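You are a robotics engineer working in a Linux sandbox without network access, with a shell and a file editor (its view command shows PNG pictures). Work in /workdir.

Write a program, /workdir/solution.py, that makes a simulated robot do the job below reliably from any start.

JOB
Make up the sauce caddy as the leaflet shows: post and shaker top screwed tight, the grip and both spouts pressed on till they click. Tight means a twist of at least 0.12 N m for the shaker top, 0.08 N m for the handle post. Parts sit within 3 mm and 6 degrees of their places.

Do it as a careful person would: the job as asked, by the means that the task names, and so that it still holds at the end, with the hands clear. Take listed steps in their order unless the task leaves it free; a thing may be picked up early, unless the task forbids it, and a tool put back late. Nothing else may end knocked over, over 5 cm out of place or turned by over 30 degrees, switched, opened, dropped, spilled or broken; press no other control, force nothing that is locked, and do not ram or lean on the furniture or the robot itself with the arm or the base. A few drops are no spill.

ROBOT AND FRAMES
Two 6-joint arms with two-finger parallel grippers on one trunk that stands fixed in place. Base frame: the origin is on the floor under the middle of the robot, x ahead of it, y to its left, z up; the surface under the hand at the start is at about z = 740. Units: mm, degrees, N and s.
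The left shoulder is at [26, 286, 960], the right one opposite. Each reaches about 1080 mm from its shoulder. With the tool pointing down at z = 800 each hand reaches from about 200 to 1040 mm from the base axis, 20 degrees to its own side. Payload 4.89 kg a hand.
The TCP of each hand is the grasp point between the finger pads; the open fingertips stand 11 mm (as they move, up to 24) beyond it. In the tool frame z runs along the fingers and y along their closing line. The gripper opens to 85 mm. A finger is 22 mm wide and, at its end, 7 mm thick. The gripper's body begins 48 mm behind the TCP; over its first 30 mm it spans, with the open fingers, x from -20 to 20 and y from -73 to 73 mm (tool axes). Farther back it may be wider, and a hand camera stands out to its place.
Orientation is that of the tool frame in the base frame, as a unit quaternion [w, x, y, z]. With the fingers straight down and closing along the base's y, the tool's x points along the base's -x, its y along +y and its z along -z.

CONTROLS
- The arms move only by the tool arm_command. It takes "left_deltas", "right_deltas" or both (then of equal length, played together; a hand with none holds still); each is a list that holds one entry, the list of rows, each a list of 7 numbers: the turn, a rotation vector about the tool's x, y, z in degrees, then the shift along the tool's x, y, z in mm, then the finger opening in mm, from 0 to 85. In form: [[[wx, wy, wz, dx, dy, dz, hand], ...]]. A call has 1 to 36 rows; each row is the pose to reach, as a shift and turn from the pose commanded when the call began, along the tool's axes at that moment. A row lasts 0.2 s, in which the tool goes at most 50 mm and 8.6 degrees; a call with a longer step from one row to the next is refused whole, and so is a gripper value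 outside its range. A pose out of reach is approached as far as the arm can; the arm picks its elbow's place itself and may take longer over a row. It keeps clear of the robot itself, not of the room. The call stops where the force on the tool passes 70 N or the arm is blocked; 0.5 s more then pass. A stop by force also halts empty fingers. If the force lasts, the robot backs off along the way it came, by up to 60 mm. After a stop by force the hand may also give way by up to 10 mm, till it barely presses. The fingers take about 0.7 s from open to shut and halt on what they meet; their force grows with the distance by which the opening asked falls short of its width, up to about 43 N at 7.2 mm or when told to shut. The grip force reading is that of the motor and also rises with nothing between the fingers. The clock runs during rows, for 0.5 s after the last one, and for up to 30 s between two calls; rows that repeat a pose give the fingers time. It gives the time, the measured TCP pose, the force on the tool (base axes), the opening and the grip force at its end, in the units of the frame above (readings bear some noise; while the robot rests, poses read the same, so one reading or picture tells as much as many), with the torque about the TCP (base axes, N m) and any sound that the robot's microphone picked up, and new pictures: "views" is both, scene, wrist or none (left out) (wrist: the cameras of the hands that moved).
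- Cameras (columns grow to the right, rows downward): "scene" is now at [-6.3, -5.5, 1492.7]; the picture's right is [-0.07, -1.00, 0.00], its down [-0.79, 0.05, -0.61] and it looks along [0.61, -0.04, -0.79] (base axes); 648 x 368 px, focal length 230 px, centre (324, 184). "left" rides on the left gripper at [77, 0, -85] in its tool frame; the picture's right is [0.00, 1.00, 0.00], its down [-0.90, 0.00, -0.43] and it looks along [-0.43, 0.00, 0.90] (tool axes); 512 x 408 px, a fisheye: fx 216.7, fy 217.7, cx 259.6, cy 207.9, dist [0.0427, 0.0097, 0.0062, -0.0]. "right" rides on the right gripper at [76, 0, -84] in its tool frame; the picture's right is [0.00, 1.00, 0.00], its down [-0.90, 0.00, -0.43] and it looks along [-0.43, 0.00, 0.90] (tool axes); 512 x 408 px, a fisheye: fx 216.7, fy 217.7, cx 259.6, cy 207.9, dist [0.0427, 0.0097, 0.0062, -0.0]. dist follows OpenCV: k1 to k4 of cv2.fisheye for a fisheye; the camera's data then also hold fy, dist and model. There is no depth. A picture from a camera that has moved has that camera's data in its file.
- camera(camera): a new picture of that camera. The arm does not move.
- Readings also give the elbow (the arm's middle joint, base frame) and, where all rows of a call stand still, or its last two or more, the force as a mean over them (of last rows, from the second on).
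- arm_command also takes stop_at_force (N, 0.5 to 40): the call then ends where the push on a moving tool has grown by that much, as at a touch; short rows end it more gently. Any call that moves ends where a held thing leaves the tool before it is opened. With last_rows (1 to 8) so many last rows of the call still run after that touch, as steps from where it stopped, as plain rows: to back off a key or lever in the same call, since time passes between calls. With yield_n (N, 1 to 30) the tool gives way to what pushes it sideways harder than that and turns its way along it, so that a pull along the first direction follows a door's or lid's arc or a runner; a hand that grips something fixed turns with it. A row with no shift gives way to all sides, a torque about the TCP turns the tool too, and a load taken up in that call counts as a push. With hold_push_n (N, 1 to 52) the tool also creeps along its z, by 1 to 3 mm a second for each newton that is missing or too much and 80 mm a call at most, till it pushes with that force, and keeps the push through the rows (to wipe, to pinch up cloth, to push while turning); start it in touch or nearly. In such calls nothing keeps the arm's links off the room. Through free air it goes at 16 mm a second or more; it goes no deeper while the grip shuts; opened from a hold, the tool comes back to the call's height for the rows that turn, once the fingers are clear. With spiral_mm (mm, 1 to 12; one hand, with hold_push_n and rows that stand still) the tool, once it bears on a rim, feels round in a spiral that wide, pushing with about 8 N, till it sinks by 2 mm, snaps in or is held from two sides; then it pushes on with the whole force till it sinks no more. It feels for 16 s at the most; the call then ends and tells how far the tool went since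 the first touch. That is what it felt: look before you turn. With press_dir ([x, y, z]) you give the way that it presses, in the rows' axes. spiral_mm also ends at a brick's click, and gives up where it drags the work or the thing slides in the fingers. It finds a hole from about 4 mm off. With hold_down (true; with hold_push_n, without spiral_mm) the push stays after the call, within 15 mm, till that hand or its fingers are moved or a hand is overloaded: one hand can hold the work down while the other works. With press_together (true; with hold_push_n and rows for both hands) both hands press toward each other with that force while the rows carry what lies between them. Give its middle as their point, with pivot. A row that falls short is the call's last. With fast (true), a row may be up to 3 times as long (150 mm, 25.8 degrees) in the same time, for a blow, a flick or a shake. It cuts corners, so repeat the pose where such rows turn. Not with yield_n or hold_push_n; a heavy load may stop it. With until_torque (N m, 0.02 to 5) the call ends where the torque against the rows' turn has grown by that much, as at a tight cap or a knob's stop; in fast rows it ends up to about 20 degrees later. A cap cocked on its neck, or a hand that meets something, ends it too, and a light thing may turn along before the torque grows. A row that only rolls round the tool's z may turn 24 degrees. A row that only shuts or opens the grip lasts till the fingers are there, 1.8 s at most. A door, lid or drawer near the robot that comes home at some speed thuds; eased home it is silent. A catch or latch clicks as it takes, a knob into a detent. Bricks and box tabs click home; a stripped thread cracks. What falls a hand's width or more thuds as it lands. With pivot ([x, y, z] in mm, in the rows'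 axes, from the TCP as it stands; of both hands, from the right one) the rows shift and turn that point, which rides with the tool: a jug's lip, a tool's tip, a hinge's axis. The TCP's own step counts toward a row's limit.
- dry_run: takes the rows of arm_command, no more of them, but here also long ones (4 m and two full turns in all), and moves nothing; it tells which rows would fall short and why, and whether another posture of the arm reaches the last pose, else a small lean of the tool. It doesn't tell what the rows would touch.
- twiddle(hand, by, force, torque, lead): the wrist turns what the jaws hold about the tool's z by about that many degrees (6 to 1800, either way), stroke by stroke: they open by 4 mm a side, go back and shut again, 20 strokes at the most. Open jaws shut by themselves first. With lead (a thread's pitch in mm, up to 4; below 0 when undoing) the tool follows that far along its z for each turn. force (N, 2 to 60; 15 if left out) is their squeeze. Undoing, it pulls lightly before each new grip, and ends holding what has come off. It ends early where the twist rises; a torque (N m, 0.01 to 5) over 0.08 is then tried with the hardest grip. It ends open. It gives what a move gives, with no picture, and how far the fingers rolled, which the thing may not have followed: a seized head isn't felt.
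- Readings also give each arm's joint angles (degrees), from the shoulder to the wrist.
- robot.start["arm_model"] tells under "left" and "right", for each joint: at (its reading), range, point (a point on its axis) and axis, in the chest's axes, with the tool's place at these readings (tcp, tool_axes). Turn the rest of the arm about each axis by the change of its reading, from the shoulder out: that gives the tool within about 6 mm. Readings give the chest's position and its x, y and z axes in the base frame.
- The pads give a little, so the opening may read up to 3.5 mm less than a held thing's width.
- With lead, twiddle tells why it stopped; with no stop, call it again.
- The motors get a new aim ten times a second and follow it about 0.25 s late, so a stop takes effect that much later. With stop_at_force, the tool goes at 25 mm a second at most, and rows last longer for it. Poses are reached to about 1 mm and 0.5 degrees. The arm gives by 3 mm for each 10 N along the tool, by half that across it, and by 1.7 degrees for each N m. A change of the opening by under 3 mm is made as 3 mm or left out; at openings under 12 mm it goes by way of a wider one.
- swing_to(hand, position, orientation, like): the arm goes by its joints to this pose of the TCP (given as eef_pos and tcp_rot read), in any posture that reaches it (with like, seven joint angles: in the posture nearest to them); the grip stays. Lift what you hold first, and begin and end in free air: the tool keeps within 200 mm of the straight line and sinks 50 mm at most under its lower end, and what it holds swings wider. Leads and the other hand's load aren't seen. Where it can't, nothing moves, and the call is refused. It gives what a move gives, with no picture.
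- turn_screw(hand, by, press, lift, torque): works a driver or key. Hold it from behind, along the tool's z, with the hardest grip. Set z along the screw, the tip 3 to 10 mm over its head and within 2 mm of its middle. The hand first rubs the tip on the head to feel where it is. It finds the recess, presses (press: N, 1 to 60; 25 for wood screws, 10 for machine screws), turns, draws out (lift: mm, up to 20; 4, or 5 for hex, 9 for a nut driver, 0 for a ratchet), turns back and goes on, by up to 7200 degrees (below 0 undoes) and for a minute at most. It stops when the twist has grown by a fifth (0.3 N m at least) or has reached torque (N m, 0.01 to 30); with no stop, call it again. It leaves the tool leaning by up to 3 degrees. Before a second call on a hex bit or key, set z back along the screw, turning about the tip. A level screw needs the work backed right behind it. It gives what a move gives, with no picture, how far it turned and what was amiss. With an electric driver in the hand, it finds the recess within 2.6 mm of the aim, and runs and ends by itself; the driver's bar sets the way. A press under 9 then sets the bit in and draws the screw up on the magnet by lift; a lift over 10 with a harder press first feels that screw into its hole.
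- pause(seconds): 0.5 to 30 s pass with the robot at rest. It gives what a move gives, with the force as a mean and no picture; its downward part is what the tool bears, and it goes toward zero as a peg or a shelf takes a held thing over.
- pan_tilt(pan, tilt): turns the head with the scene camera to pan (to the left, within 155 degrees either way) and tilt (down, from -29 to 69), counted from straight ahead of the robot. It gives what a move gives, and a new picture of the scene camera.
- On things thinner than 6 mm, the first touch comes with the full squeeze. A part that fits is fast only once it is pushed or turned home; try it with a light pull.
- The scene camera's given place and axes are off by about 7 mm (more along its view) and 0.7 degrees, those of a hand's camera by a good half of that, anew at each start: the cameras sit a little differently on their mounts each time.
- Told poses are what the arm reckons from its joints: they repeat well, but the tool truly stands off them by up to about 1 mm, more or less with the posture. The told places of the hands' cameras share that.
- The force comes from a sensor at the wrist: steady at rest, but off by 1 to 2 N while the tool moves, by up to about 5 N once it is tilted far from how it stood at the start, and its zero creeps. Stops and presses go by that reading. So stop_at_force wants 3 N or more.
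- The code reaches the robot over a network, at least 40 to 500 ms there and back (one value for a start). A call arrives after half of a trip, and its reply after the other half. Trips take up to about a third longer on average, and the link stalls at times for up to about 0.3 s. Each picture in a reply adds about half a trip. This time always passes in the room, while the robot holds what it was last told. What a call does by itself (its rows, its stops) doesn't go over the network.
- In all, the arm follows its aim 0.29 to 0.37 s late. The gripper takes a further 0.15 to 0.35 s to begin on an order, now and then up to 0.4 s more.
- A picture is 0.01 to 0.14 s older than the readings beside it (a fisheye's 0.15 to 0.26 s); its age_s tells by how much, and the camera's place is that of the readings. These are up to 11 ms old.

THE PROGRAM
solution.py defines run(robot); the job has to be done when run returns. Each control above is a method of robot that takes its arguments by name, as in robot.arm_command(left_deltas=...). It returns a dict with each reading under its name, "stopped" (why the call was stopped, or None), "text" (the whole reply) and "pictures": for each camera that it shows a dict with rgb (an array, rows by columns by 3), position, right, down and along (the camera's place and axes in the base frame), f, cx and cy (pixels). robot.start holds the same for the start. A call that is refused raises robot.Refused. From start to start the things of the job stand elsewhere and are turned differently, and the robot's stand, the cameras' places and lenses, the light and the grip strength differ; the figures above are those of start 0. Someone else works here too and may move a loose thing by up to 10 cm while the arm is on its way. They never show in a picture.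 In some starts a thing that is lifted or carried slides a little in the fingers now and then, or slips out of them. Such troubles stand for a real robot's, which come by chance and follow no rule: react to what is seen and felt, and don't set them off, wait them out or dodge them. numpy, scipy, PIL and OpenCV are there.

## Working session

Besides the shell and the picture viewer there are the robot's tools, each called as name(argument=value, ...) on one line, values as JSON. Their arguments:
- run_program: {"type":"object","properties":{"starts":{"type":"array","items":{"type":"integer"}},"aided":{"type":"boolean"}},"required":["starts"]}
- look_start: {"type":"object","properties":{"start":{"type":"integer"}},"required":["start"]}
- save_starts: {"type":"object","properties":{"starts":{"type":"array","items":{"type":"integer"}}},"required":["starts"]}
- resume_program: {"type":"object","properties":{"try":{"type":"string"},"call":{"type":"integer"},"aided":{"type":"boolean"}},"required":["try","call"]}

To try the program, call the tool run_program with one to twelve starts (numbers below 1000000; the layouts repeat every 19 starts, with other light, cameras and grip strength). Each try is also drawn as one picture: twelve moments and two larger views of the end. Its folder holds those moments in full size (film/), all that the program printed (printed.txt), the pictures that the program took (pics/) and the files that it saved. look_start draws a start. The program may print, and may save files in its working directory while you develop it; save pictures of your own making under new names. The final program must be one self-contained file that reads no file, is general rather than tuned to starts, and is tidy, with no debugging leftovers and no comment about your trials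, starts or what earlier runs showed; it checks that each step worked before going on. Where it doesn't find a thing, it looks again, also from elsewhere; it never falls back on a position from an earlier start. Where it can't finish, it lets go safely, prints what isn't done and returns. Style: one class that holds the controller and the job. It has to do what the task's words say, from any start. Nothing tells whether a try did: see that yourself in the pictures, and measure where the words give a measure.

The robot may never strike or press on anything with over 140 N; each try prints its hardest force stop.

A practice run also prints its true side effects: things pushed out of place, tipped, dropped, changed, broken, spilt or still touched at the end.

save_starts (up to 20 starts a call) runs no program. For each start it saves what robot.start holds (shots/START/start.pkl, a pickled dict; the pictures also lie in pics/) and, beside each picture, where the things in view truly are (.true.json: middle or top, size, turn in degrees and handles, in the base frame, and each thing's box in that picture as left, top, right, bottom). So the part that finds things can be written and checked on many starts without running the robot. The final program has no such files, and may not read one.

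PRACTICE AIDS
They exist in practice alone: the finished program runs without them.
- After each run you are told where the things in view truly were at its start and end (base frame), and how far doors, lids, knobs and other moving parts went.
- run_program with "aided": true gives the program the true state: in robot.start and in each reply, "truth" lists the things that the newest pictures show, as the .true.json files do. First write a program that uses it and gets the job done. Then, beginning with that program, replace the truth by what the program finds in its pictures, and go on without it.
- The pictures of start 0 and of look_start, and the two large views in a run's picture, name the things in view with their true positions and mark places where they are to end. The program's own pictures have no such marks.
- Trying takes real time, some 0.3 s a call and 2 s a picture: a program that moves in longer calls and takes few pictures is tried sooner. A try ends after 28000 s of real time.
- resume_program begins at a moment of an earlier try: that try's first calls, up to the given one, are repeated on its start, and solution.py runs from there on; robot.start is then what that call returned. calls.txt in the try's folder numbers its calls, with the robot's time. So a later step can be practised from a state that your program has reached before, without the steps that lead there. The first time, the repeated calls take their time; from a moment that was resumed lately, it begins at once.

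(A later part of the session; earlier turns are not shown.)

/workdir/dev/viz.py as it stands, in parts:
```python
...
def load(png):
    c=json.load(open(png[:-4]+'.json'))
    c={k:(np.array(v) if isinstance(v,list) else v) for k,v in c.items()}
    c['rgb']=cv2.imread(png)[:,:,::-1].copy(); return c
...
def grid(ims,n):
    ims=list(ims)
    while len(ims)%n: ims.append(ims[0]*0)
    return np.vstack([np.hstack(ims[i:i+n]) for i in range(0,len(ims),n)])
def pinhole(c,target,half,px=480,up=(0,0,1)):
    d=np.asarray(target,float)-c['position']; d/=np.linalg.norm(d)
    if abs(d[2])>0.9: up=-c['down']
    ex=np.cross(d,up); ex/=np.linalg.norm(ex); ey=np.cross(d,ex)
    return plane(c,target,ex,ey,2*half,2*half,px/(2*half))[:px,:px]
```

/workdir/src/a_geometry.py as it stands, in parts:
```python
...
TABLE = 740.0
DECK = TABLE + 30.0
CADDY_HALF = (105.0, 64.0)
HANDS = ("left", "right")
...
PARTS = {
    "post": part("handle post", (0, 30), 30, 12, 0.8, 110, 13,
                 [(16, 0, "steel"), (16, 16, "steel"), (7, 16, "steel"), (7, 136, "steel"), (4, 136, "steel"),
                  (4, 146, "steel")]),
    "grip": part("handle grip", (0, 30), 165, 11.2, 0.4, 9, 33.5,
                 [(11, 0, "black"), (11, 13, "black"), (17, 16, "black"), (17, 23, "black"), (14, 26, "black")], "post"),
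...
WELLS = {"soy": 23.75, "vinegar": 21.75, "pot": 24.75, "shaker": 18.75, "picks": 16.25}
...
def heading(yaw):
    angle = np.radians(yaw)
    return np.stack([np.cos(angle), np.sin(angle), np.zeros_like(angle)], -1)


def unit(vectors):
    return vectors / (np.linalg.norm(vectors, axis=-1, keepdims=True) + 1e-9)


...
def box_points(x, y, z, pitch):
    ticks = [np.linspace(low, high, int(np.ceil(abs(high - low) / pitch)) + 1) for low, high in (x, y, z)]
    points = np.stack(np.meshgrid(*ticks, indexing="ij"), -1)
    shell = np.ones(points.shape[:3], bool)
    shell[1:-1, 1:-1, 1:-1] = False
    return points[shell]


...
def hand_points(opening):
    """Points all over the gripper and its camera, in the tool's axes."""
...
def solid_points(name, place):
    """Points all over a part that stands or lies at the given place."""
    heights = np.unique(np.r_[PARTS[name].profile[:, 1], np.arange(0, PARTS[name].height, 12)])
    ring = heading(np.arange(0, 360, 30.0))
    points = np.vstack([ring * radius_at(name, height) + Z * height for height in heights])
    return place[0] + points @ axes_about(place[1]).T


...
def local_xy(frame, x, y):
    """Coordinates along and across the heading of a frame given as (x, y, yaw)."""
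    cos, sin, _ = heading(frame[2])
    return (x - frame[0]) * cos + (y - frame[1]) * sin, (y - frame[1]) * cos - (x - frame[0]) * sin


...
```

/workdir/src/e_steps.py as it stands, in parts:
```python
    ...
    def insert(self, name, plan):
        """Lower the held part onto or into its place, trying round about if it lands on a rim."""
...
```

View /tmp/a.png

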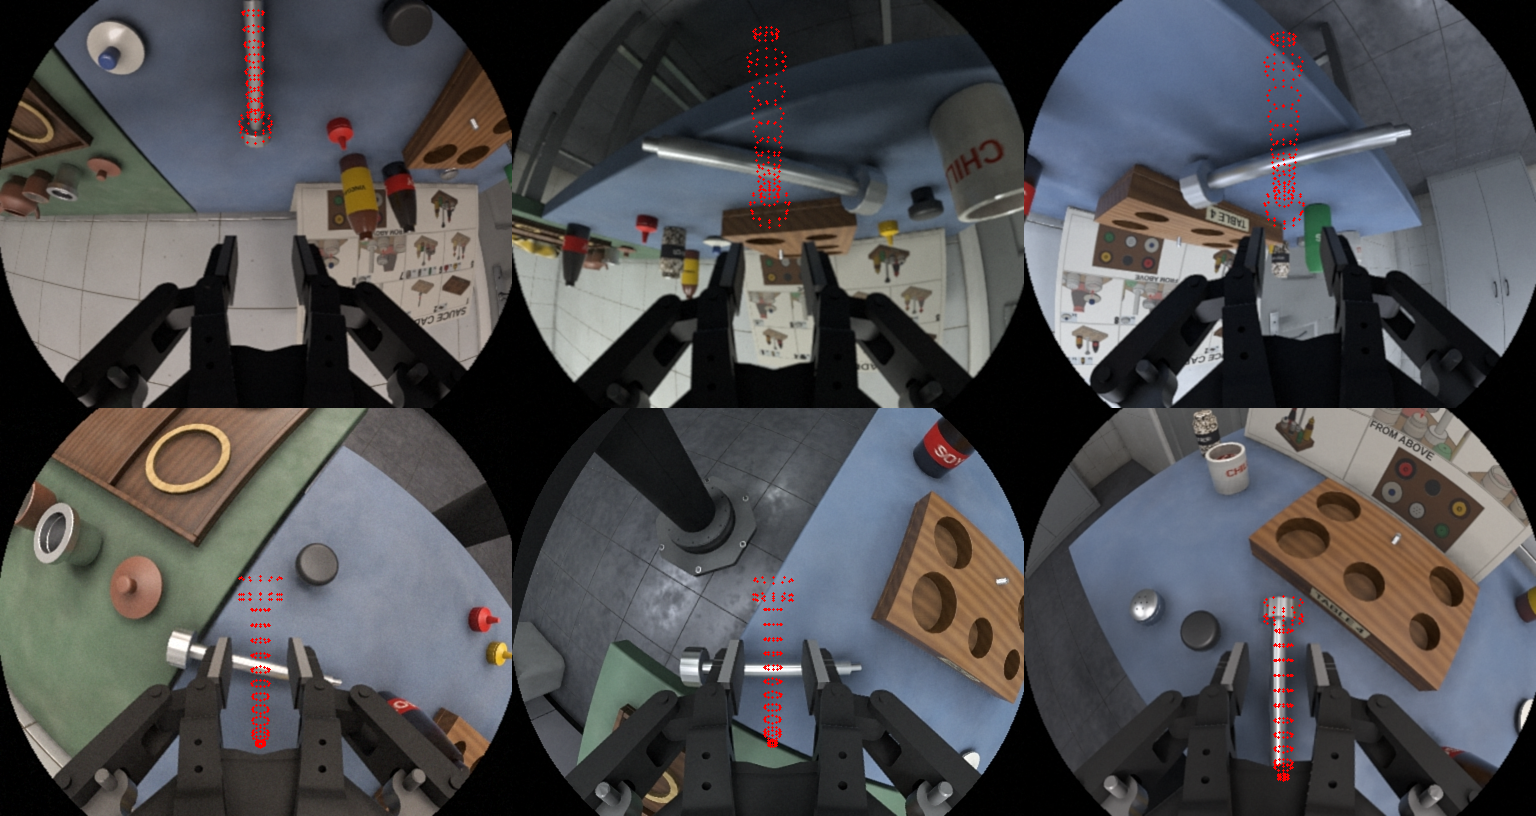

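```bash
cd /workdir; cat > dev/data.py <<'E'
import pickle,sys,glob,os
sys.path.insert(0,'/workdir'); sys.path.insert(0,'/workdir/dev')
import numpy as np, cv2
np.set_printoptions(suppress=True,precision=2,linewidth=200)
RUNS={0:'022_start0',**{s:f'023_start{s}' for s in range(1,7)},**{s:f'027_start{s}' for s in range(7,19)}}
FULL={'soy':'soy bottle','vinegar':'vinegar bottle','pot':'chilli pot','shaker':'pepper shaker','picks':'toothpick holder','lid':'chilli pot lid','post':'handle post','grip':'handle grip','red':'red spout','yellow':'yellow spout','top':'shaker top'}
def load_log(s):
    log=pickle.load(open(f'/workdir/runs/{RUNS.get(s,s)}/log.pkl','rb'))
    for e in log:
        p=e['pic']; p['rgb']=cv2.imdecode(np.frombuffer(p['rgb'],np.uint8),1)
        for k in ('position','right','down','along'): p[k]=np.array(p[k],float)
    return log
E
cat > dev/dbg1.py <<'E'
from data import *
from viz import *
ims=[]
for s in (0,1,2,5,9,12,13,14,18):
    log=load_log(s)
    for n in FULL:
        es=[e for e in log if e['tag']=='confirm '+n]
        e=es[-1]
        ims.append(pinhole(e['pic'],e['truth'][FULL[n]]['centre'],{'soy':55,'vinegar':55,'post':60}.get(n,42),140)[:,:,::-1])
cv2.imwrite('/tmp/a.png',grid(ims,11))
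E
cd dev; python3 dbg1.py
```

```text
(no output)
```

View /tmp/a.png

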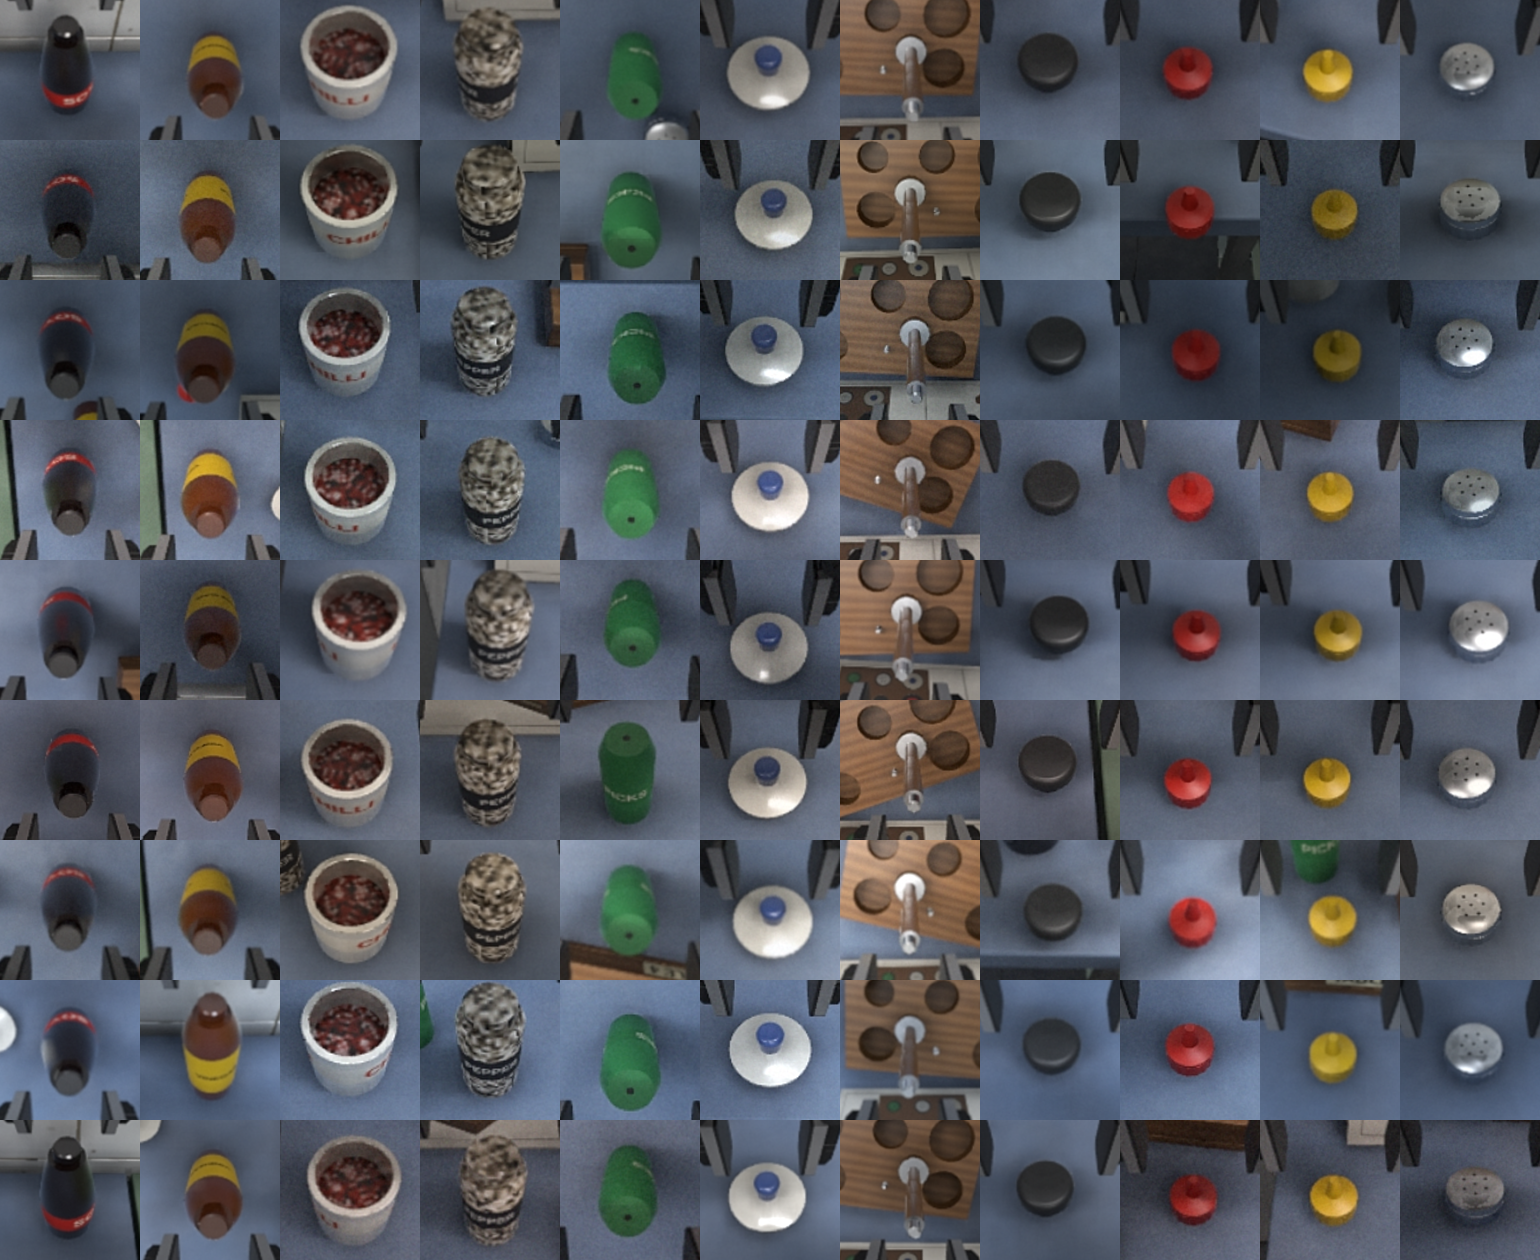

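```bash
cd /workdir/dev; cat > dbg1.py <<'E'
from data import *
from viz import *
log=load_log(int(sys.argv[1]))
cv2.imwrite('/tmp/a.png',grid([e['pic']['rgb'][:,:,::-1] for e in log[:12]],4))
E
python3 dbg1.py 13; cat calib0.py
```

```text
import sys; sys.path.insert(0,'dev')
from viz import *
from base import *
np.set_printoptions(suppress=True,linewidth=150)
from scipy.optimize import least_squares
from scipy.ndimage import map_coordinates, gaussian_filter1d
def fix(c,m):
    M=np.stack([c['right'],c['down'],c['along']],1)
    M2=M@rotv(m[3:6]); d=dict(c); d['position']=c['position']+M@m[:3]; d['right'],d['down'],d['along']=M2.T
    return d
W=np.array([[-68,30,23.72],[68,30,21.72],[-68,-30,24.75],[0,-30,18.75],[68,-30,16.25]],float)
def model(x):
    pts=[];nrm=[];ids=[]
    a=np.linspace(0,2*np.pi,48,endpoint=False); e=np.stack([np.cos(a),np.sin(a)],1)
    for i,w in enumerate(W): pts.append(w[:2]+w[2]*e); nrm.append(e); ids+= [i]*48
    t=np.linspace(-.9,.9,40)
    for k,(n,h,l) in enumerate([((1,0),105,64),((-1,0),105,64),((0,1),64,105),((0,-1),64,105)]):
        n=np.array(n,float); pts.append(n*h+np.outer(t*l,[-n[1],n[0]])); nrm.append(np.tile(n,(40,1))); ids+=[5+k]*40
    P=np.vstack(pts);N=np.vstack(nrm); R=rotv([0,0,x[2]])[:,:2]
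    return P@R.T+[x[0],x[1],770],N@R.T,np.array(ids)
def calib(V,x):
  for it,rng in enumerate([8,6,4,3,2,2]):
    P,N,ids=model(x); obs=[]
    for c in V:
        d=fix(c,x[3:]); p=proj(d,P); T=np.cross([0,0,1],N); t=proj(d,P+T*.1)-p; t/=np.linalg.norm(t,axis=1)[:,None]
        n=np.stack([t[:,1],-t[:,0]],1); n*=np.sign(np.sum(n*(proj(d,P+N*.1)-p),1))[:,None]
        s=np.arange(-rng-1,rng+1.01,.25); q=p[:,None]+s[None,:,None]*n[:,None]
        im=c['rgb'].astype(np.float32); g=im[...,0]; br=im[...,2]-im[...,0]
        pr=np.where((ids<5)[:,None],map_coordinates(g,[q[...,1],q[...,0]],order=3),map_coordinates(br,[q[...,1],q[...,0]],order=3))
        gr=gaussian_filter1d(pr,3,axis=1,order=1)*4
        k=np.argmax(gr[:,4:-4],1)+4; I=np.arange(len(k)); a,b,cc=gr[I,k-1],gr[I,k],gr[I,k+1]
        off=s[k]+.25*np.clip((a-cc)/(2*(a-2*b+cc)-1e-9),-.5,.5)
        ok=(b>4)&(k>4)&(k<len(s)-5)&((ids<5)|(np.sum(N*(c['position']-P),1)<0))
        obs.append((ok,p+off[:,None]*n,n))
    def res(x):
        P,N,ids=model(x)
        return np.concatenate([np.sum((proj(fix(c,x[3:]),P[ok])-q[ok])*n[ok],1) for c,(ok,q,n) in zip(V,obs)])
    o=least_squares(res,x,loss='soft_l1',f_scale=.3); x=o.x
  print(len(o.fun),np.median(abs(o.fun)),np.round(x,2))
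  return x
if __name__=='__main__':
    L=pickle.load(open('runs/005_start0/log.pkl','rb'))[1:]
    ml=calib([r['pictures']['left'] for r in L[:5]],np.r_[530,-11,-90,np.zeros(6)])[3:]
    L4=pickle.load(open('runs/004_start0/log.pkl','rb'))[1:]
    mr=calib([r['pictures']['right'] for r in L4[:8]],np.r_[530,-11,-90,np.zeros(6)])[3:]
    pickle.dump({'left':ml,'right':mr},open('dev/m0.pkl','wb'))
    ims=[]
    for r in L:
        if r['tag'][0]!='hand': continue
        c=fix(r['pictures']['left'],ml); p=np.array(r['right_eef_pos'])
        im=np.clip(plane(c,p+[0,0,70],[-1,0,0],[0,0,-1],240,220,2.5)*1.6,0,255).astype(np.uint8).copy()
        for k in range(-120,121,20):
            cv2.line(im,(int(300+k*2.5),0),(int(300+k*2.5),550),(255,255,0) if k==0 else (0,160,0),1)
        for k in range(-40,181,20):
            y=int(275-(k-70)*2.5); cv2.line(im,(0,y),(600,y),(255,255,0) if k==0 else (0,160,0),1)
        ims.append(im); print(c['position']-p)
    save('/tmp/a.png',grid(ims,3))
    save('/tmp/b.png',grid([r['pictures'][r['tag'][0]]['rgb'] for r in L[5:] if r['tag'][0]!='hand'],4))
```

View /tmp/a.png

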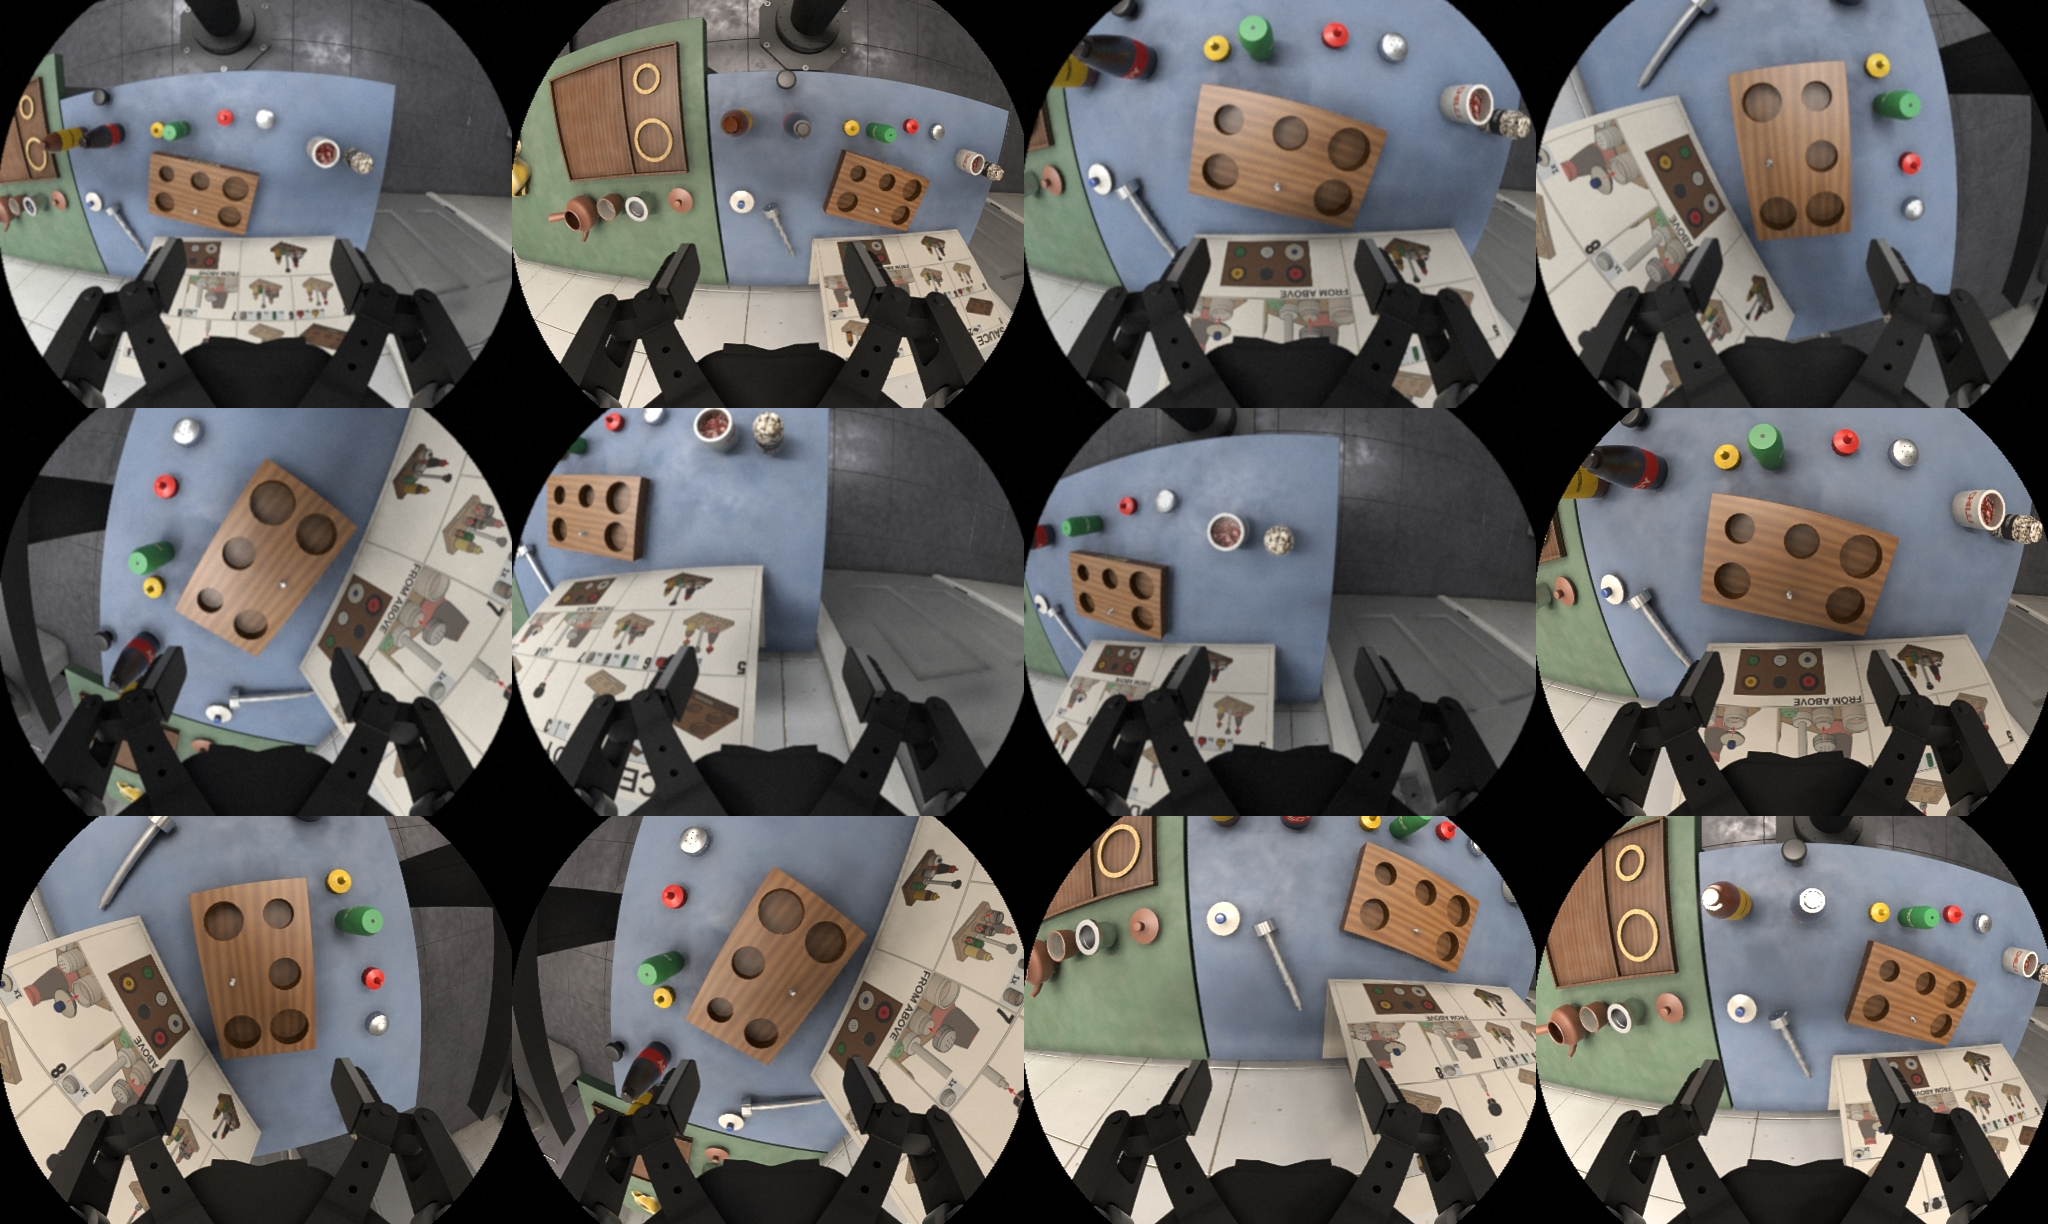

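```bash
cd /workdir; grep -h "in hand" runs/02[237]_*/trace.txt runs/022_start0/printed.txt | python3 -c "
import sys,re,numpy as np
for l in sys.stdin:
    v=np.array(re.findall(r'-?\d+\.\d*',l),float)
    if np.abs(v[:3]).max()>1.9 or np.abs(v[3:6]).max()>1.4: print(l.strip())
"
cat > src/b_vision.py <<'E'


# ------------------------------------------------------------------------------------------------------------ vision

def mounted(view, mount):
    """The view with its camera shifted and turned (mm and degrees, in its own axes) from where it is said to be."""
    position, axes = view.told
    return SimpleNamespace(**{**vars(view), "position": position + axes @ mount[:3],
                              "axes": axes @ Rotation.from_rotvec(mount[3:], degrees=True).as_matrix()})


def project(view, points):
    """Columns and rows at which the fisheye shows the points."""
    local = (points - view.position).astype(points.dtype) @ view.axes.astype(points.dtype)
    radius = np.hypot(local[..., 0], local[..., 1]) + 1e-6
    angle = np.arctan2(radius, local[..., 2])
    k1, k2, k3, k4 = view.dist
    square = angle * angle
    scale = angle * (1 + square * (k1 + square * (k2 + square * (k3 + square * k4)))) / radius
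    return local[..., :2] * scale[..., None] * view.focal + view.centre


def pixel_index(view, points):
    """Rows and columns for looking the points up; those outside the picture land on its border."""
    pixels = (project(view, points) + 0.5).astype(int)
    return np.clip(pixels[..., 1], 0, view.clear.shape[0] - 1), np.clip(pixels[..., 0], 0, view.clear.shape[1] - 1)


def silhouette(view, solids, grow=0):
    """The pixels covered by convex solids, each given as a cloud of points."""
    mask = np.zeros(view.clear.shape, np.uint8)
    for points in solids:
        pixels = project(view, points)[(points - view.position) @ view.axes[:, 2] > 0]
        if len(pixels):
            cv2.fillConvexPoly(mask, cv2.convexHull(np.round(pixels).astype(np.int32)), 1)
    return cv2.dilate(mask, np.ones((2 * grow + 1, 2 * grow + 1), np.uint8)) > 0


def make_view(picture, mount, gripper):
    """Wrap a hand camera's picture; `clear` marks the pixels that show the room rather than the gripper's points."""
    rgb = cv2.GaussianBlur(np.asarray(picture["rgb"], np.float32), (0, 0), 0.7)
    view = mounted(SimpleNamespace(
        told=(np.array(picture["position"], float), np.array([picture[key] for key in ("right", "down", "along")], float).T),
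        focal=np.float32([picture["f"], picture["fy"]]), centre=np.float32([picture["cx"], picture["cy"]]),
        dist=[float(k) for k in picture["dist"]], log=np.log(rgb + 10)), mount)
    clear = np.zeros(rgb.shape[:2], np.uint8)
    cv2.circle(clear, tuple(int(c) for c in view.centre), int(1.12 * picture["f"]), 1, -1)
    gripper = gripper[(gripper - view.position) @ view.axes[:, 2] > 15]
    sizes = 9 * picture["f"] / np.linalg.norm(gripper - view.position, axis=1)
    for (column, row), size in zip(project(view, gripper), sizes):
        cv2.circle(clear, (int(column), int(row)), int(size), 0, -1)
    clear[[0, -1]] = clear[:, [0, -1]] = 0
    view.clear = clear > 0
    return view


def caddy_edges(caddy, eye):
    """Points and outward directions along the wells' rims and round the caddy as seen from an eye; which are rims."""
    ring, along = heading(np.arange(0, 360, 7.5)), np.linspace(-0.92, 0.92, 40)[:, None]
    points = [np.r_[PARTS[name].seat, DECK] + radius * ring for name, radius in WELLS.items()]
    normals = [ring] * len(WELLS)
    eye = np.r_[local_xy(caddy, *eye[:2]), 0]
    for side in range(4):
        out, half, length = heading(90.0 * side), CADDY_HALF[side % 2], CADDY_HALF[1 - side % 2]
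        points.append(out * half + along * length * heading(90.0 * side + 90) + Z * (TABLE if out @ eye > half else DECK))
        normals.append(np.tile(out, (len(along), 1)))
    points = np.vstack(points)
    return points, np.vstack(normals), np.arange(len(points)) < len(WELLS) * len(ring)


def on_caddy(caddy, points):
    return points @ np.array([heading(caddy[2]), heading(caddy[2] + 90), Z]) + [caddy[0], caddy[1], 0]


def find_edges(view, caddy, reach, rims):
    """Look across the caddy's expected edges, up to `reach` pixels each way, for where they really are.

    Returns the edge points in the caddy's axes, the pixels and directions found for them, and how many were in sight.
    """
    points, normals, is_rim = caddy_edges(caddy, view.position)
    pixels, ahead, aside = (project(view, on_caddy(caddy, points + 0.1 * step))
                            for step in (0, normals, np.cross(Z, normals)))
    across = unit((aside - pixels)[:, ::-1] * [1, -1])
    across *= np.sign(np.sum(across * (ahead - pixels), 1))[:, None]
    offsets = np.arange(-reach - 2, reach + 2.01, 0.25)
    where = np.moveaxis(pixels[:, None] + offsets[:, None] * across[:, None], -1, 0)[::-1]
    red, blue = (map_coordinates(view.log[..., channel], where, order=1) for channel in (0, 2))
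    slope = 4 * gaussian_filter1d(np.where(is_rim[:, None], red, blue - red), 2.5, axis=1, order=1)[:, 8:-8]
    best = slope.argmax(1)
    in_sight = map_coordinates(view.clear, where, order=0).all(1) & (rims | ~is_rim)
    found = in_sight & (slope.max(1) > np.where(is_rim, 0.03, 0.08)) & (best > 0) & (best < slope.shape[1] - 1)
    return points[found], (pixels + offsets[8 + best, None] * across)[found], across[found], in_sight.sum()


def fit_caddy(views, caddy, mount, stages, calibrate=False):
    """Move the caddy, and if asked the camera's mount, till its edges lie where the pictures show them.

    Each stage is a search reach in pixels and whether the rims count.  Also returns the share of the edge points in
    sight that fit, and their number.
    """
    values = np.r_[caddy, mount] if calibrate else np.array(caddy, float)

    def cameras(values):
        return [mounted(view, values[3:] if calibrate else mount) for view in views]

    def misses(values):
        return np.concatenate([np.sum((project(view, on_caddy(values, points)) - pixels) * across, 1)
                               for view, (points, pixels, across, _) in zip(cameras(values), edges)])

    def costs(values):
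        return np.r_[misses(values), (values[:3] - caddy) / 30, values[3:] / [8, 8, 8, 0.8, 0.8, 0.8][:len(values) - 3]]

    for reach, rims in stages:
        edges = [find_edges(view, values[:3], reach, rims) for view in cameras(values)]
        values = least_squares(costs, values, loss="soft_l1", f_scale=reach / 8, max_nfev=25).x
    in_sight = sum(edge[3] for edge in edges)
    return values[:3], values[3:] if calibrate else mount, np.sum(abs(misses(values)) < 0.8) / (in_sight + 1), in_sight
E
cat > dev/t_calib.py <<'E'
from data import *
import time
exec(open('/workdir/src/a_geometry.py').read()+open('/workdir/src/b_vision.py').read())
def frame(e):
    h=e['hand']; r=e['reading']; w,x,y,z=r[h+'_tcp_rot']; return np.array(r[h+'_eef_pos']),Rotation.from_quat([x,y,z,w]).as_matrix()
def view_of(e,mount):
    p,R=frame(e); return make_view(e['pic'],mount,p+hand_points(round(min(85,e['reading'][e['hand']+'_gripper_width'])))@R.T)
if __name__=='__main__':
  M={}; rng=np.random.default_rng(0)
  for s in range(19):
    if s==15: continue
    log=load_log(s); t=log[2]['truth']['wooden caddy']; c=np.array([*t['centre'][:2],t['yaw']])
    for h in HANDS:
        t0=time.time()
        V=[view_of(e,np.zeros(6)) for e in log[:12] if e['hand']==h]
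        c1,m,q,n=fit_caddy(V,c+rng.normal(0,3,3),np.zeros(6),[(16,False),(8,False),(4,True),(2,True),(2,True)],True)
        q2=fit_caddy(V,c1+[0,0,180],m,[(2,True)])[2]
        print(s,h,c1-c,m,'%.2f %d flip %.2f  %.1fs'%(q,n,q2,time.time()-t0)); M[s,h]=m
  pickle.dump(M,open('/workdir/dev/mounts.pkl','wb'))
E
cd dev; python3 t_calib.py
```

```text
in hand post [-0.2 -0.6 -2. ] [0.2 0.2 0.5] SLID
in hand vinegar [-0.2 -0.2  4.7] [0.7 0.6 0. ] SLID
in hand soy [-2.2 -0.6 -0. ] [ 0.8 -0.   0. ] SLID
in hand post [ 0.2 -0.6  2.6] [ 1.1  0.7 -1.2] SLID
in hand post [-2.  -2.   0.4] [0.1 0.5 0. ] SLID
in hand soy [-0.7 -0.3  2.5] [0.2 0.1 0. ] SLID
in hand shaker [-1.4 -0.2  0. ] [ 1.7  0.  -0.4]
in hand post [ 0.6 -0.4  2.1] [ 1.1  0.  -1.2] SLID
in hand vinegar [ 0.7 -0.7  2.5] [-0.   0.4 -0. ] SLID
in hand picks [ 2.   0.6 -0.3] [-1.  -0.4  0. ] SLID
in hand soy [0.4 2.1 0.4] [ 0.2 -0.8  0. ] SLID
0 left [ 0.18 -0.22  0.02] [-1.37 -0.79  4.64  0.17  0.02 -0.4 ] 0.89 2355 flip 0.33  0.4s
0 right [0.38 0.91 0.05] [ -2.8   -0.41 -10.65   0.07   0.12   0.18] 0.94 2394 flip 0.37  0.4s
1 left [ 0.49 -0.55  0.37] [ 0.28  0.2   6.13  0.4  -0.05  0.02] 0.91 2344 flip 0.33  0.8s
1 right [-0.22 -0.32  0.43] [ 0.9  -0.57 -4.01  0.13  0.38 -0.35] 0.95 2356 flip 0.37  0.5s
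2 left [-0.5  -0.38  0.33] [-3.12 -2.25 -2.72  0.03 -0.35 -0.34] 0.92 2165 flip 0.35  0.5s
2 right [-0.87  0.59  0.35] [ 2.79 -1.26  1.96 -0.13  0.44 -0.02] 0.88 2178 flip 0.33  0.4s
3 left [-0.71 -0.58  0.38] [ 0.27 -3.62 -2.96  0.21  0.17  0.36] 0.81 2155 flip 0.33  0.9s
3 right [-0.37 -0.63  0.36] [ 0.21  0.29  1.96 -0.12 -0.2  -0.11] 0.93 2181 flip 0.35  0.3s
4 left [ 0.71  1.41 -0.05] [-4.6   2.24 -1.48 -0.26 -0.11  0.  ] 0.93 2340 flip 0.34  0.7s
4 right [ 0.44 -0.32 -0.21] [-2.39  0.34  1.33 -0.24  0.26 -0.24] 0.89 2303 flip 0.33  1.0s
5 left [-0.23  0.5  -0.2 ] [-0.78  2.92 -1.85  0.13  0.61 -0.24] 0.95 2080 flip 0.38  0.6s
5 right [ 0.12  0.13 -0.13] [-0.39  0.07 -4.56 -0.15  0.16  0.  ] 0.92 2185 flip 0.34  0.8s
6 left [ 0.87  1.27 -0.4 ] [-3.28  6.67  6.19  0.03  0.04 -0.18] 0.93 2212 flip 0.35  0.4s
6 right [ 0.15  1.1  -0.26] [ 0.9   2.54 -1.74  0.06  0.25 -0.16] 0.93 2310 flip 0.34  0.5s
7 left [ 0.71 -1.2   0.27] [-3.5  -0.49 -2.29  0.21 -0.12  0.33] 0.89 2232 flip 0.34  0.3s
7 right [0.61 0.06 0.43] [-3.33 -3.83  8.55 -0.29  0.53  0.17] 0.93 2135 flip 0.36  0.3s
8 left [ 0.86 -0.72 -0.59] [-1.09  0.5   4.6  -0.21  0.37  0.29] 0.92 2330 flip 0.34  0.6s
8 right [ 0.64  0.92 -0.21] [-0.29 -5.48  3.09 -0.18  0.03  0.4 ] 0.90 2290 flip 0.38  0.4s
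9 left [ 0.46 -0.52 -0.06] [ 4.88  0.09  2.08 -0.02 -0.26 -0.47] 0.86 2290 flip 0.33  0.8s
9 right [0.33 0.55 0.13] [-1.32  5.28 -4.32 -0.5   0.26 -0.65] 0.91 2317 flip 0.35  0.4s
10 left [-1.35 -0.31  0.17] [-0.76 -1.98 -3.21  0.5   0.26  0.2 ] 0.93 2295 flip 0.34  0.5s
10 right [-0.02  0.16  0.31] [ 1.28  2.66 -0.82 -0.16  0.46 -0.34] 0.96 2260 flip 0.37  0.7s
11 left [ 0.52 -1.05 -0.4 ] [-5.29  2.16 -2.04 -0.54  0.16  0.44] 0.89 2158 flip 0.36  0.5s
11 right [ 0.73 -0.74 -0.51] [-1.03 -1.66  7.91  0.   -0.14 -0.08] 0.87 2102 flip 0.36  1.3s
12 left [-1.7  -0.93 -0.47] [-3.41  2.53 -3.03 -0.16  0.33  0.16] 0.92 2232 flip 0.34  0.5s
12 right [-0.7  -0.02 -0.34] [-2.47 -1.74 -2.92 -0.03  0.28 -0.28] 0.95 2222 flip 0.37  0.9s
13 left [ 0.34 -0.04 -0.54] [ 1.54  3.93  0.15  0.16 -0.04 -0.42] 0.83 2312 flip 0.34  0.6s
13 right [ 0.5   0.11 -0.57] [ 1.29  0.41 -0.29 -0.22 -0.09  0.54] 0.94 2393 flip 0.37  1.1s
14 left [ 0.62  0.12 -0.16] [ 0.06 -1.67  6.5   0.34 -0.09 -0.32] 0.92 2135 flip 0.35  1.2s
14 right [-0.35  0.58 -0.08] [ 2.13  1.12 -2.29 -0.06 -0.24  0.24] 0.92 2245 flip 0.36  1.0s
16 left [-1.78 -0.07 -0.1 ] [ 6.34 -3.3  -0.73 -0.03 -0.22 -0.01] 0.89 2173 flip 0.34  0.8s
16 right [ 0.38 -1.19 -0.1 ] [-0.07  1.35 -0.81 -0.55  0.15 -0.05] 0.94 2252 flip 0.36  0.7s
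17 left [0.81 0.02 0.03] [-0.81 -0.69  4.38 -0.34  0.05 -0.39] 0.91 1804 flip 0.35  0.5s
17 right [0.21 0.17 0.07] [-0.7   0.92  5.53 -0.43 -0.03  0.19] 0.98 2254 flip 0.38  0.6s
18 left [1.05 0.44 0.43] [ 2.86  2.58  1.48 -0.29 -0.24 -0.25] 0.94 2152 flip 0.37  0.4s
18 right [0.84 0.77 0.34] [-1.43  1.55 -4.75  0.05 -0.22  0.18] 0.93 2105 flip 0.35  0.8s
```

```bash
cd /workdir; cat >> src/b_vision.py <<'E'


@lru_cache(maxsize=None)
def surface(name, pitch):
    """Evenly spread points on a part in its own axes, with their normals, areas and colours."""
    spec = PARTS[name]
    corners = np.vstack([[0, 0], spec.profile, [0, spec.height]])
    colours = [*spec.colours, "chilli" if name == "pot" else spec.colours[-1]]
    rings = []
    for low, high, colour in zip(corners, corners[1:], colours):
        length = np.linalg.norm(high - low)
        steps = max(1, round(length / pitch))
        for radius, height in low + (high - low) * (np.arange(steps)[:, None] + 0.5) / steps:
            count = max(3, round(2 * np.pi * radius / pitch))
            ring = heading(np.arange(count) * 360 / count + 137.5 * len(rings))
            rings.append((ring * radius + Z * height, (ring * (high - low)[1] - Z * (high - low)[0]) / length,
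                          np.full(count, 2 * np.pi * radius * length / steps / count), np.full(count, colour)))
    return [np.concatenate(column) for column in zip(*rings)]
E
cat > dev/t_col.py <<'E'
from t_calib import *
M=pickle.load(open('mounts.pkl','rb'))
def true_place(t,n):
    a=heading(t['yaw'])*np.sin(np.radians(t['tilt']))+Z*np.cos(np.radians(t['tilt']))
    return np.array(t['centre'])-a*PARTS[n].height/2,a
D={}; rng=np.random.default_rng(0); tabs=[]
for s in range(19):
    if s==15: continue
    log=load_log(s)
    for i,e in enumerate(log):
        if e['tag'].split()[0] in ('aim','verify') or (i>12 and e['tag'] in('again','side')): continue
        v=view_of(e,M[s,e['hand']]); T=e['truth'] if i>1 else log[11]['truth']
        P={n:true_place(T[k],n) for n,k in FULL.items()}
        t=T['wooden caddy']; cad=np.array([*t['centre'][:2],t['yaw']]); lx=log[11]['truth']['caddy leaflet']['centre'][0]
        T2=log[11]['truth']; y0=T2['clay lid']['centre'][1]+88; x0=T2['clay lid']['centre'][0]-230
        sil={n:silhouette(v,[solid_points(n,p)],2) for n,p in P.items()}
        sil['post']=silhouette(v,[np.array(T['handle post']['centre'])+box_points((-80,80),(-80,80),(-10,20),200)]) if T['handle post']['tilt']>45 else sil['post']
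        sc=silhouette(v,[on_caddy(cad,box_points((-105,105),(-64,64),(740,770),20))],2)
        anyp=np.any(list(sil.values()),0)
        G=box_points((x0+15,lx-95),(y0+15,y0+745),(740,740),6); ix=pixel_index(v,G); ok=(v.clear&~anyp&~sc)[ix]
        tab=v.log[ix][ok]
        if len(tab)<100: continue
        ref=np.median(tab,0); tabs.append((s,e['hand']=='left',i,*ref))
        def add(k,x,n=60):
            if len(x): x=x[rng.choice(len(x),min(n,len(x)),False)]; D.setdefault(k,[]).append(np.c_[x,np.tile([*ref,s,e['hand']=='left',i],(len(x),1))])
        add('table',tab,150)
        G=on_caddy(cad,box_points((-100,100),(-60,60),(770,770),6)); ix=pixel_index(v,G); add('wood',v.log[ix][(v.clear&~anyp)[ix]])
        for n,(o,a) in P.items():
            if a[2]<.9 or n in e['done']: continue
            if np.linalg.norm(o-v.position)>450: continue
            p,nr,ar,co=surface(n,3); p=p+o; d=unit(v.position-p); ix=pixel_index(v,p)
            oth=np.any([m for k,m in sil.items() if k!=n],0); inner=cv2.erode(silhouette(v,[solid_points(n,(o,a))]).astype(np.uint8),np.ones((5,5),np.uint8))>0
            ok=(np.sum(nr*d,1)>.3)&(v.clear&~oth&~sc&inner)[ix]
            for c in set(co): add(n+':'+c,v.log[ix][ok&(co==c)],25)
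D={k:np.vstack(x) for k,x in D.items()}; pickle.dump((D,np.array(tabs)),open('col.pkl','wb'))
for k,x in D.items():
    f=x[:,:3]-x[:,3:6]; F=np.c_[f[:,0]-f[:,1],f[:,2]-f[:,1],f.mean(1)]
    print('%-16s'%k,len(x),*np.percentile(F,[5,50,95],axis=0).T)
tabs=np.array(tabs)
for s in range(19):
    for h in (0,1):
        t=tabs[(tabs[:,0]==s)&(tabs[:,1]==h)][:,3:]
        if len(t): F=np.c_[t[:,0]-t[:,1],t[:,2]-t[:,1],t.mean(1)]; print(s,h,F.mean(0),F.std(0),end=' | ' if h==0 else '\n')
E
cd dev; python3 t_col.py
```

```text
table            55500 [-0.02  0.    0.04] [-0.04 -0.    0.02] [-0.41 -0.    0.16]
wood             19266 [0.26 0.37 0.47] [-0.62 -0.42 -0.27] [-1.24 -0.24  0.07]
pot:chilli       2850 [0.15 0.34 0.72] [-0.27 -0.22 -0.16] [-0.93 -0.39  0.4 ]
pot:white        3355 [0.07 0.11 0.27] [-0.21 -0.17 -0.11] [-0.55 -0.01  0.53]
shaker:black     2953 [0.06 0.12 0.16] [-0.19 -0.14 -0.07] [-1.28 -0.89 -0.31]
shaker:pepper    3864 [0.11 0.16 0.19] [-0.28 -0.23 -0.15] [-0.78 -0.18  0.39]
picks:green      4396 [-0.59 -0.48 -0.22] [-0.61 -0.52 -0.36] [-1.05 -0.63  0.07]
top:steel        4247 [-0.01  0.09  0.12] [-0.17 -0.14  0.01] [-0.49  0.14  0.76]
grip:black       3494 [0.02 0.1  0.12] [-0.16 -0.14 -0.02] [-1.36 -0.49  0.06]
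red:red          4335 [0.72 1.06 1.39] [-0.25 -0.18 -0.03] [-1.14 -0.42  0.07]
yellow:yellow    4459 [0.24 0.29 0.33] [-1.55 -1.08 -0.72] [-0.84 -0.16  0.26]
vinegar:yellow   2632 [0.25 0.29 0.33] [-1.54 -1.28 -0.58] [-0.81 -0.51 -0.21]
vinegar:brown    3227 [0.19 0.37 0.62] [-0.63 -0.23 -0.04] [-1.17 -0.83 -0.32]
lid:white        3518 [-0.03  0.12  0.14] [-0.21 -0.19  0.16] [-0.12  0.49  0.7 ]
lid:blue         2768 [-0.1   0.02  0.11] [-0.12  0.09  0.26] [-0.54 -0.08  0.38]
soy:black        3502 [-0.    0.11  0.58] [-0.23 -0.02  0.04] [-1.34 -1.01 -0.46]
soy:red          2530 [0.51 0.95 1.35] [-0.24 -0.17 -0.05] [-1.05 -0.78 -0.15]
post:steel       246 [0.08 0.1  0.2 ] [-0.19 -0.14 -0.1 ] [-0.45  0.03  0.25]
0 0 [-0.1   0.15  4.82] [0.   0.   0.06] | 0 1 [-0.1   0.15  4.73] [0.01 0.   0.08]
1 0 [-0.12  0.14  4.72] [0.01 0.01 0.06] | 1 1 [-0.11  0.12  4.77] [0.01 0.01 0.09]
2 0 [-0.14  0.18  4.66] [0.01 0.   0.06] | 2 1 [-0.15  0.2   4.75] [0.01 0.   0.11]
3 0 [-0.1   0.09  4.61] [0.01 0.   0.05] | 3 1 [-0.09  0.07  4.73] [0.01 0.   0.07]
4 0 [-0.07  0.13  4.97] [0.01 0.01 0.09] | 4 1 [-0.1   0.15  4.98] [0.   0.01 0.06]
5 0 [-0.09  0.16  4.9 ] [0.01 0.01 0.05] | 5 1 [-0.15  0.17  4.83] [0.01 0.01 0.09]
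6 0 [-0.04  0.09  4.8 ] [0.01 0.01 0.04] | 6 1 [-0.09  0.11  4.74] [0.01 0.01 0.07]
7 0 [-0.12  0.14  4.77] [0.   0.   0.07] | 7 1 [-0.05  0.13  4.69] [0.01 0.01 0.07]
8 0 [-0.13  0.13  4.79] [0.   0.   0.09] | 8 1 [-0.1   0.12  4.79] [0.   0.   0.05]
9 0 [-0.09  0.16  4.76] [0.01 0.01 0.05] | 9 1 [-0.1   0.16  4.88] [0.01 0.01 0.1 ]
10 0 [-0.11  0.13  4.87] [0.   0.   0.08] | 10 1 [-0.1   0.12  4.83] [0.01 0.01 0.09]
11 0 [-0.12  0.16  4.83] [0.01 0.01 0.05] | 11 1 [-0.14  0.2   4.88] [0.   0.02 0.05]
12 0 [-0.04  0.14  4.82] [0.01 0.01 0.03] | 12 1 [-0.07  0.13  4.78] [0.01 0.01 0.06]
13 0 [-0.06  0.09  4.93] [0.01 0.01 0.08] | 13 1 [-0.1   0.14  4.98] [0.01 0.01 0.09]
14 0 [-0.16  0.21  4.95] [0.01 0.01 0.06] | 14 1 [-0.15  0.2   4.96] [0.01 0.01 0.11]
16 0 [-0.05  0.11  4.99] [0.01 0.01 0.07] | 16 1 [-0.1   0.15  4.92] [0.01 0.01 0.04]
17 0 [-0.15  0.17  4.88] [0.   0.01 0.05] | 17 1 [-0.13  0.15  4.94] [0.01 0.01 0.09]
18 0 [-0.11  0.17  4.82] [0.01 0.01 0.05] | 18 1 [-0.06  0.15  4.72] [0.01 0.01 0.08]
```

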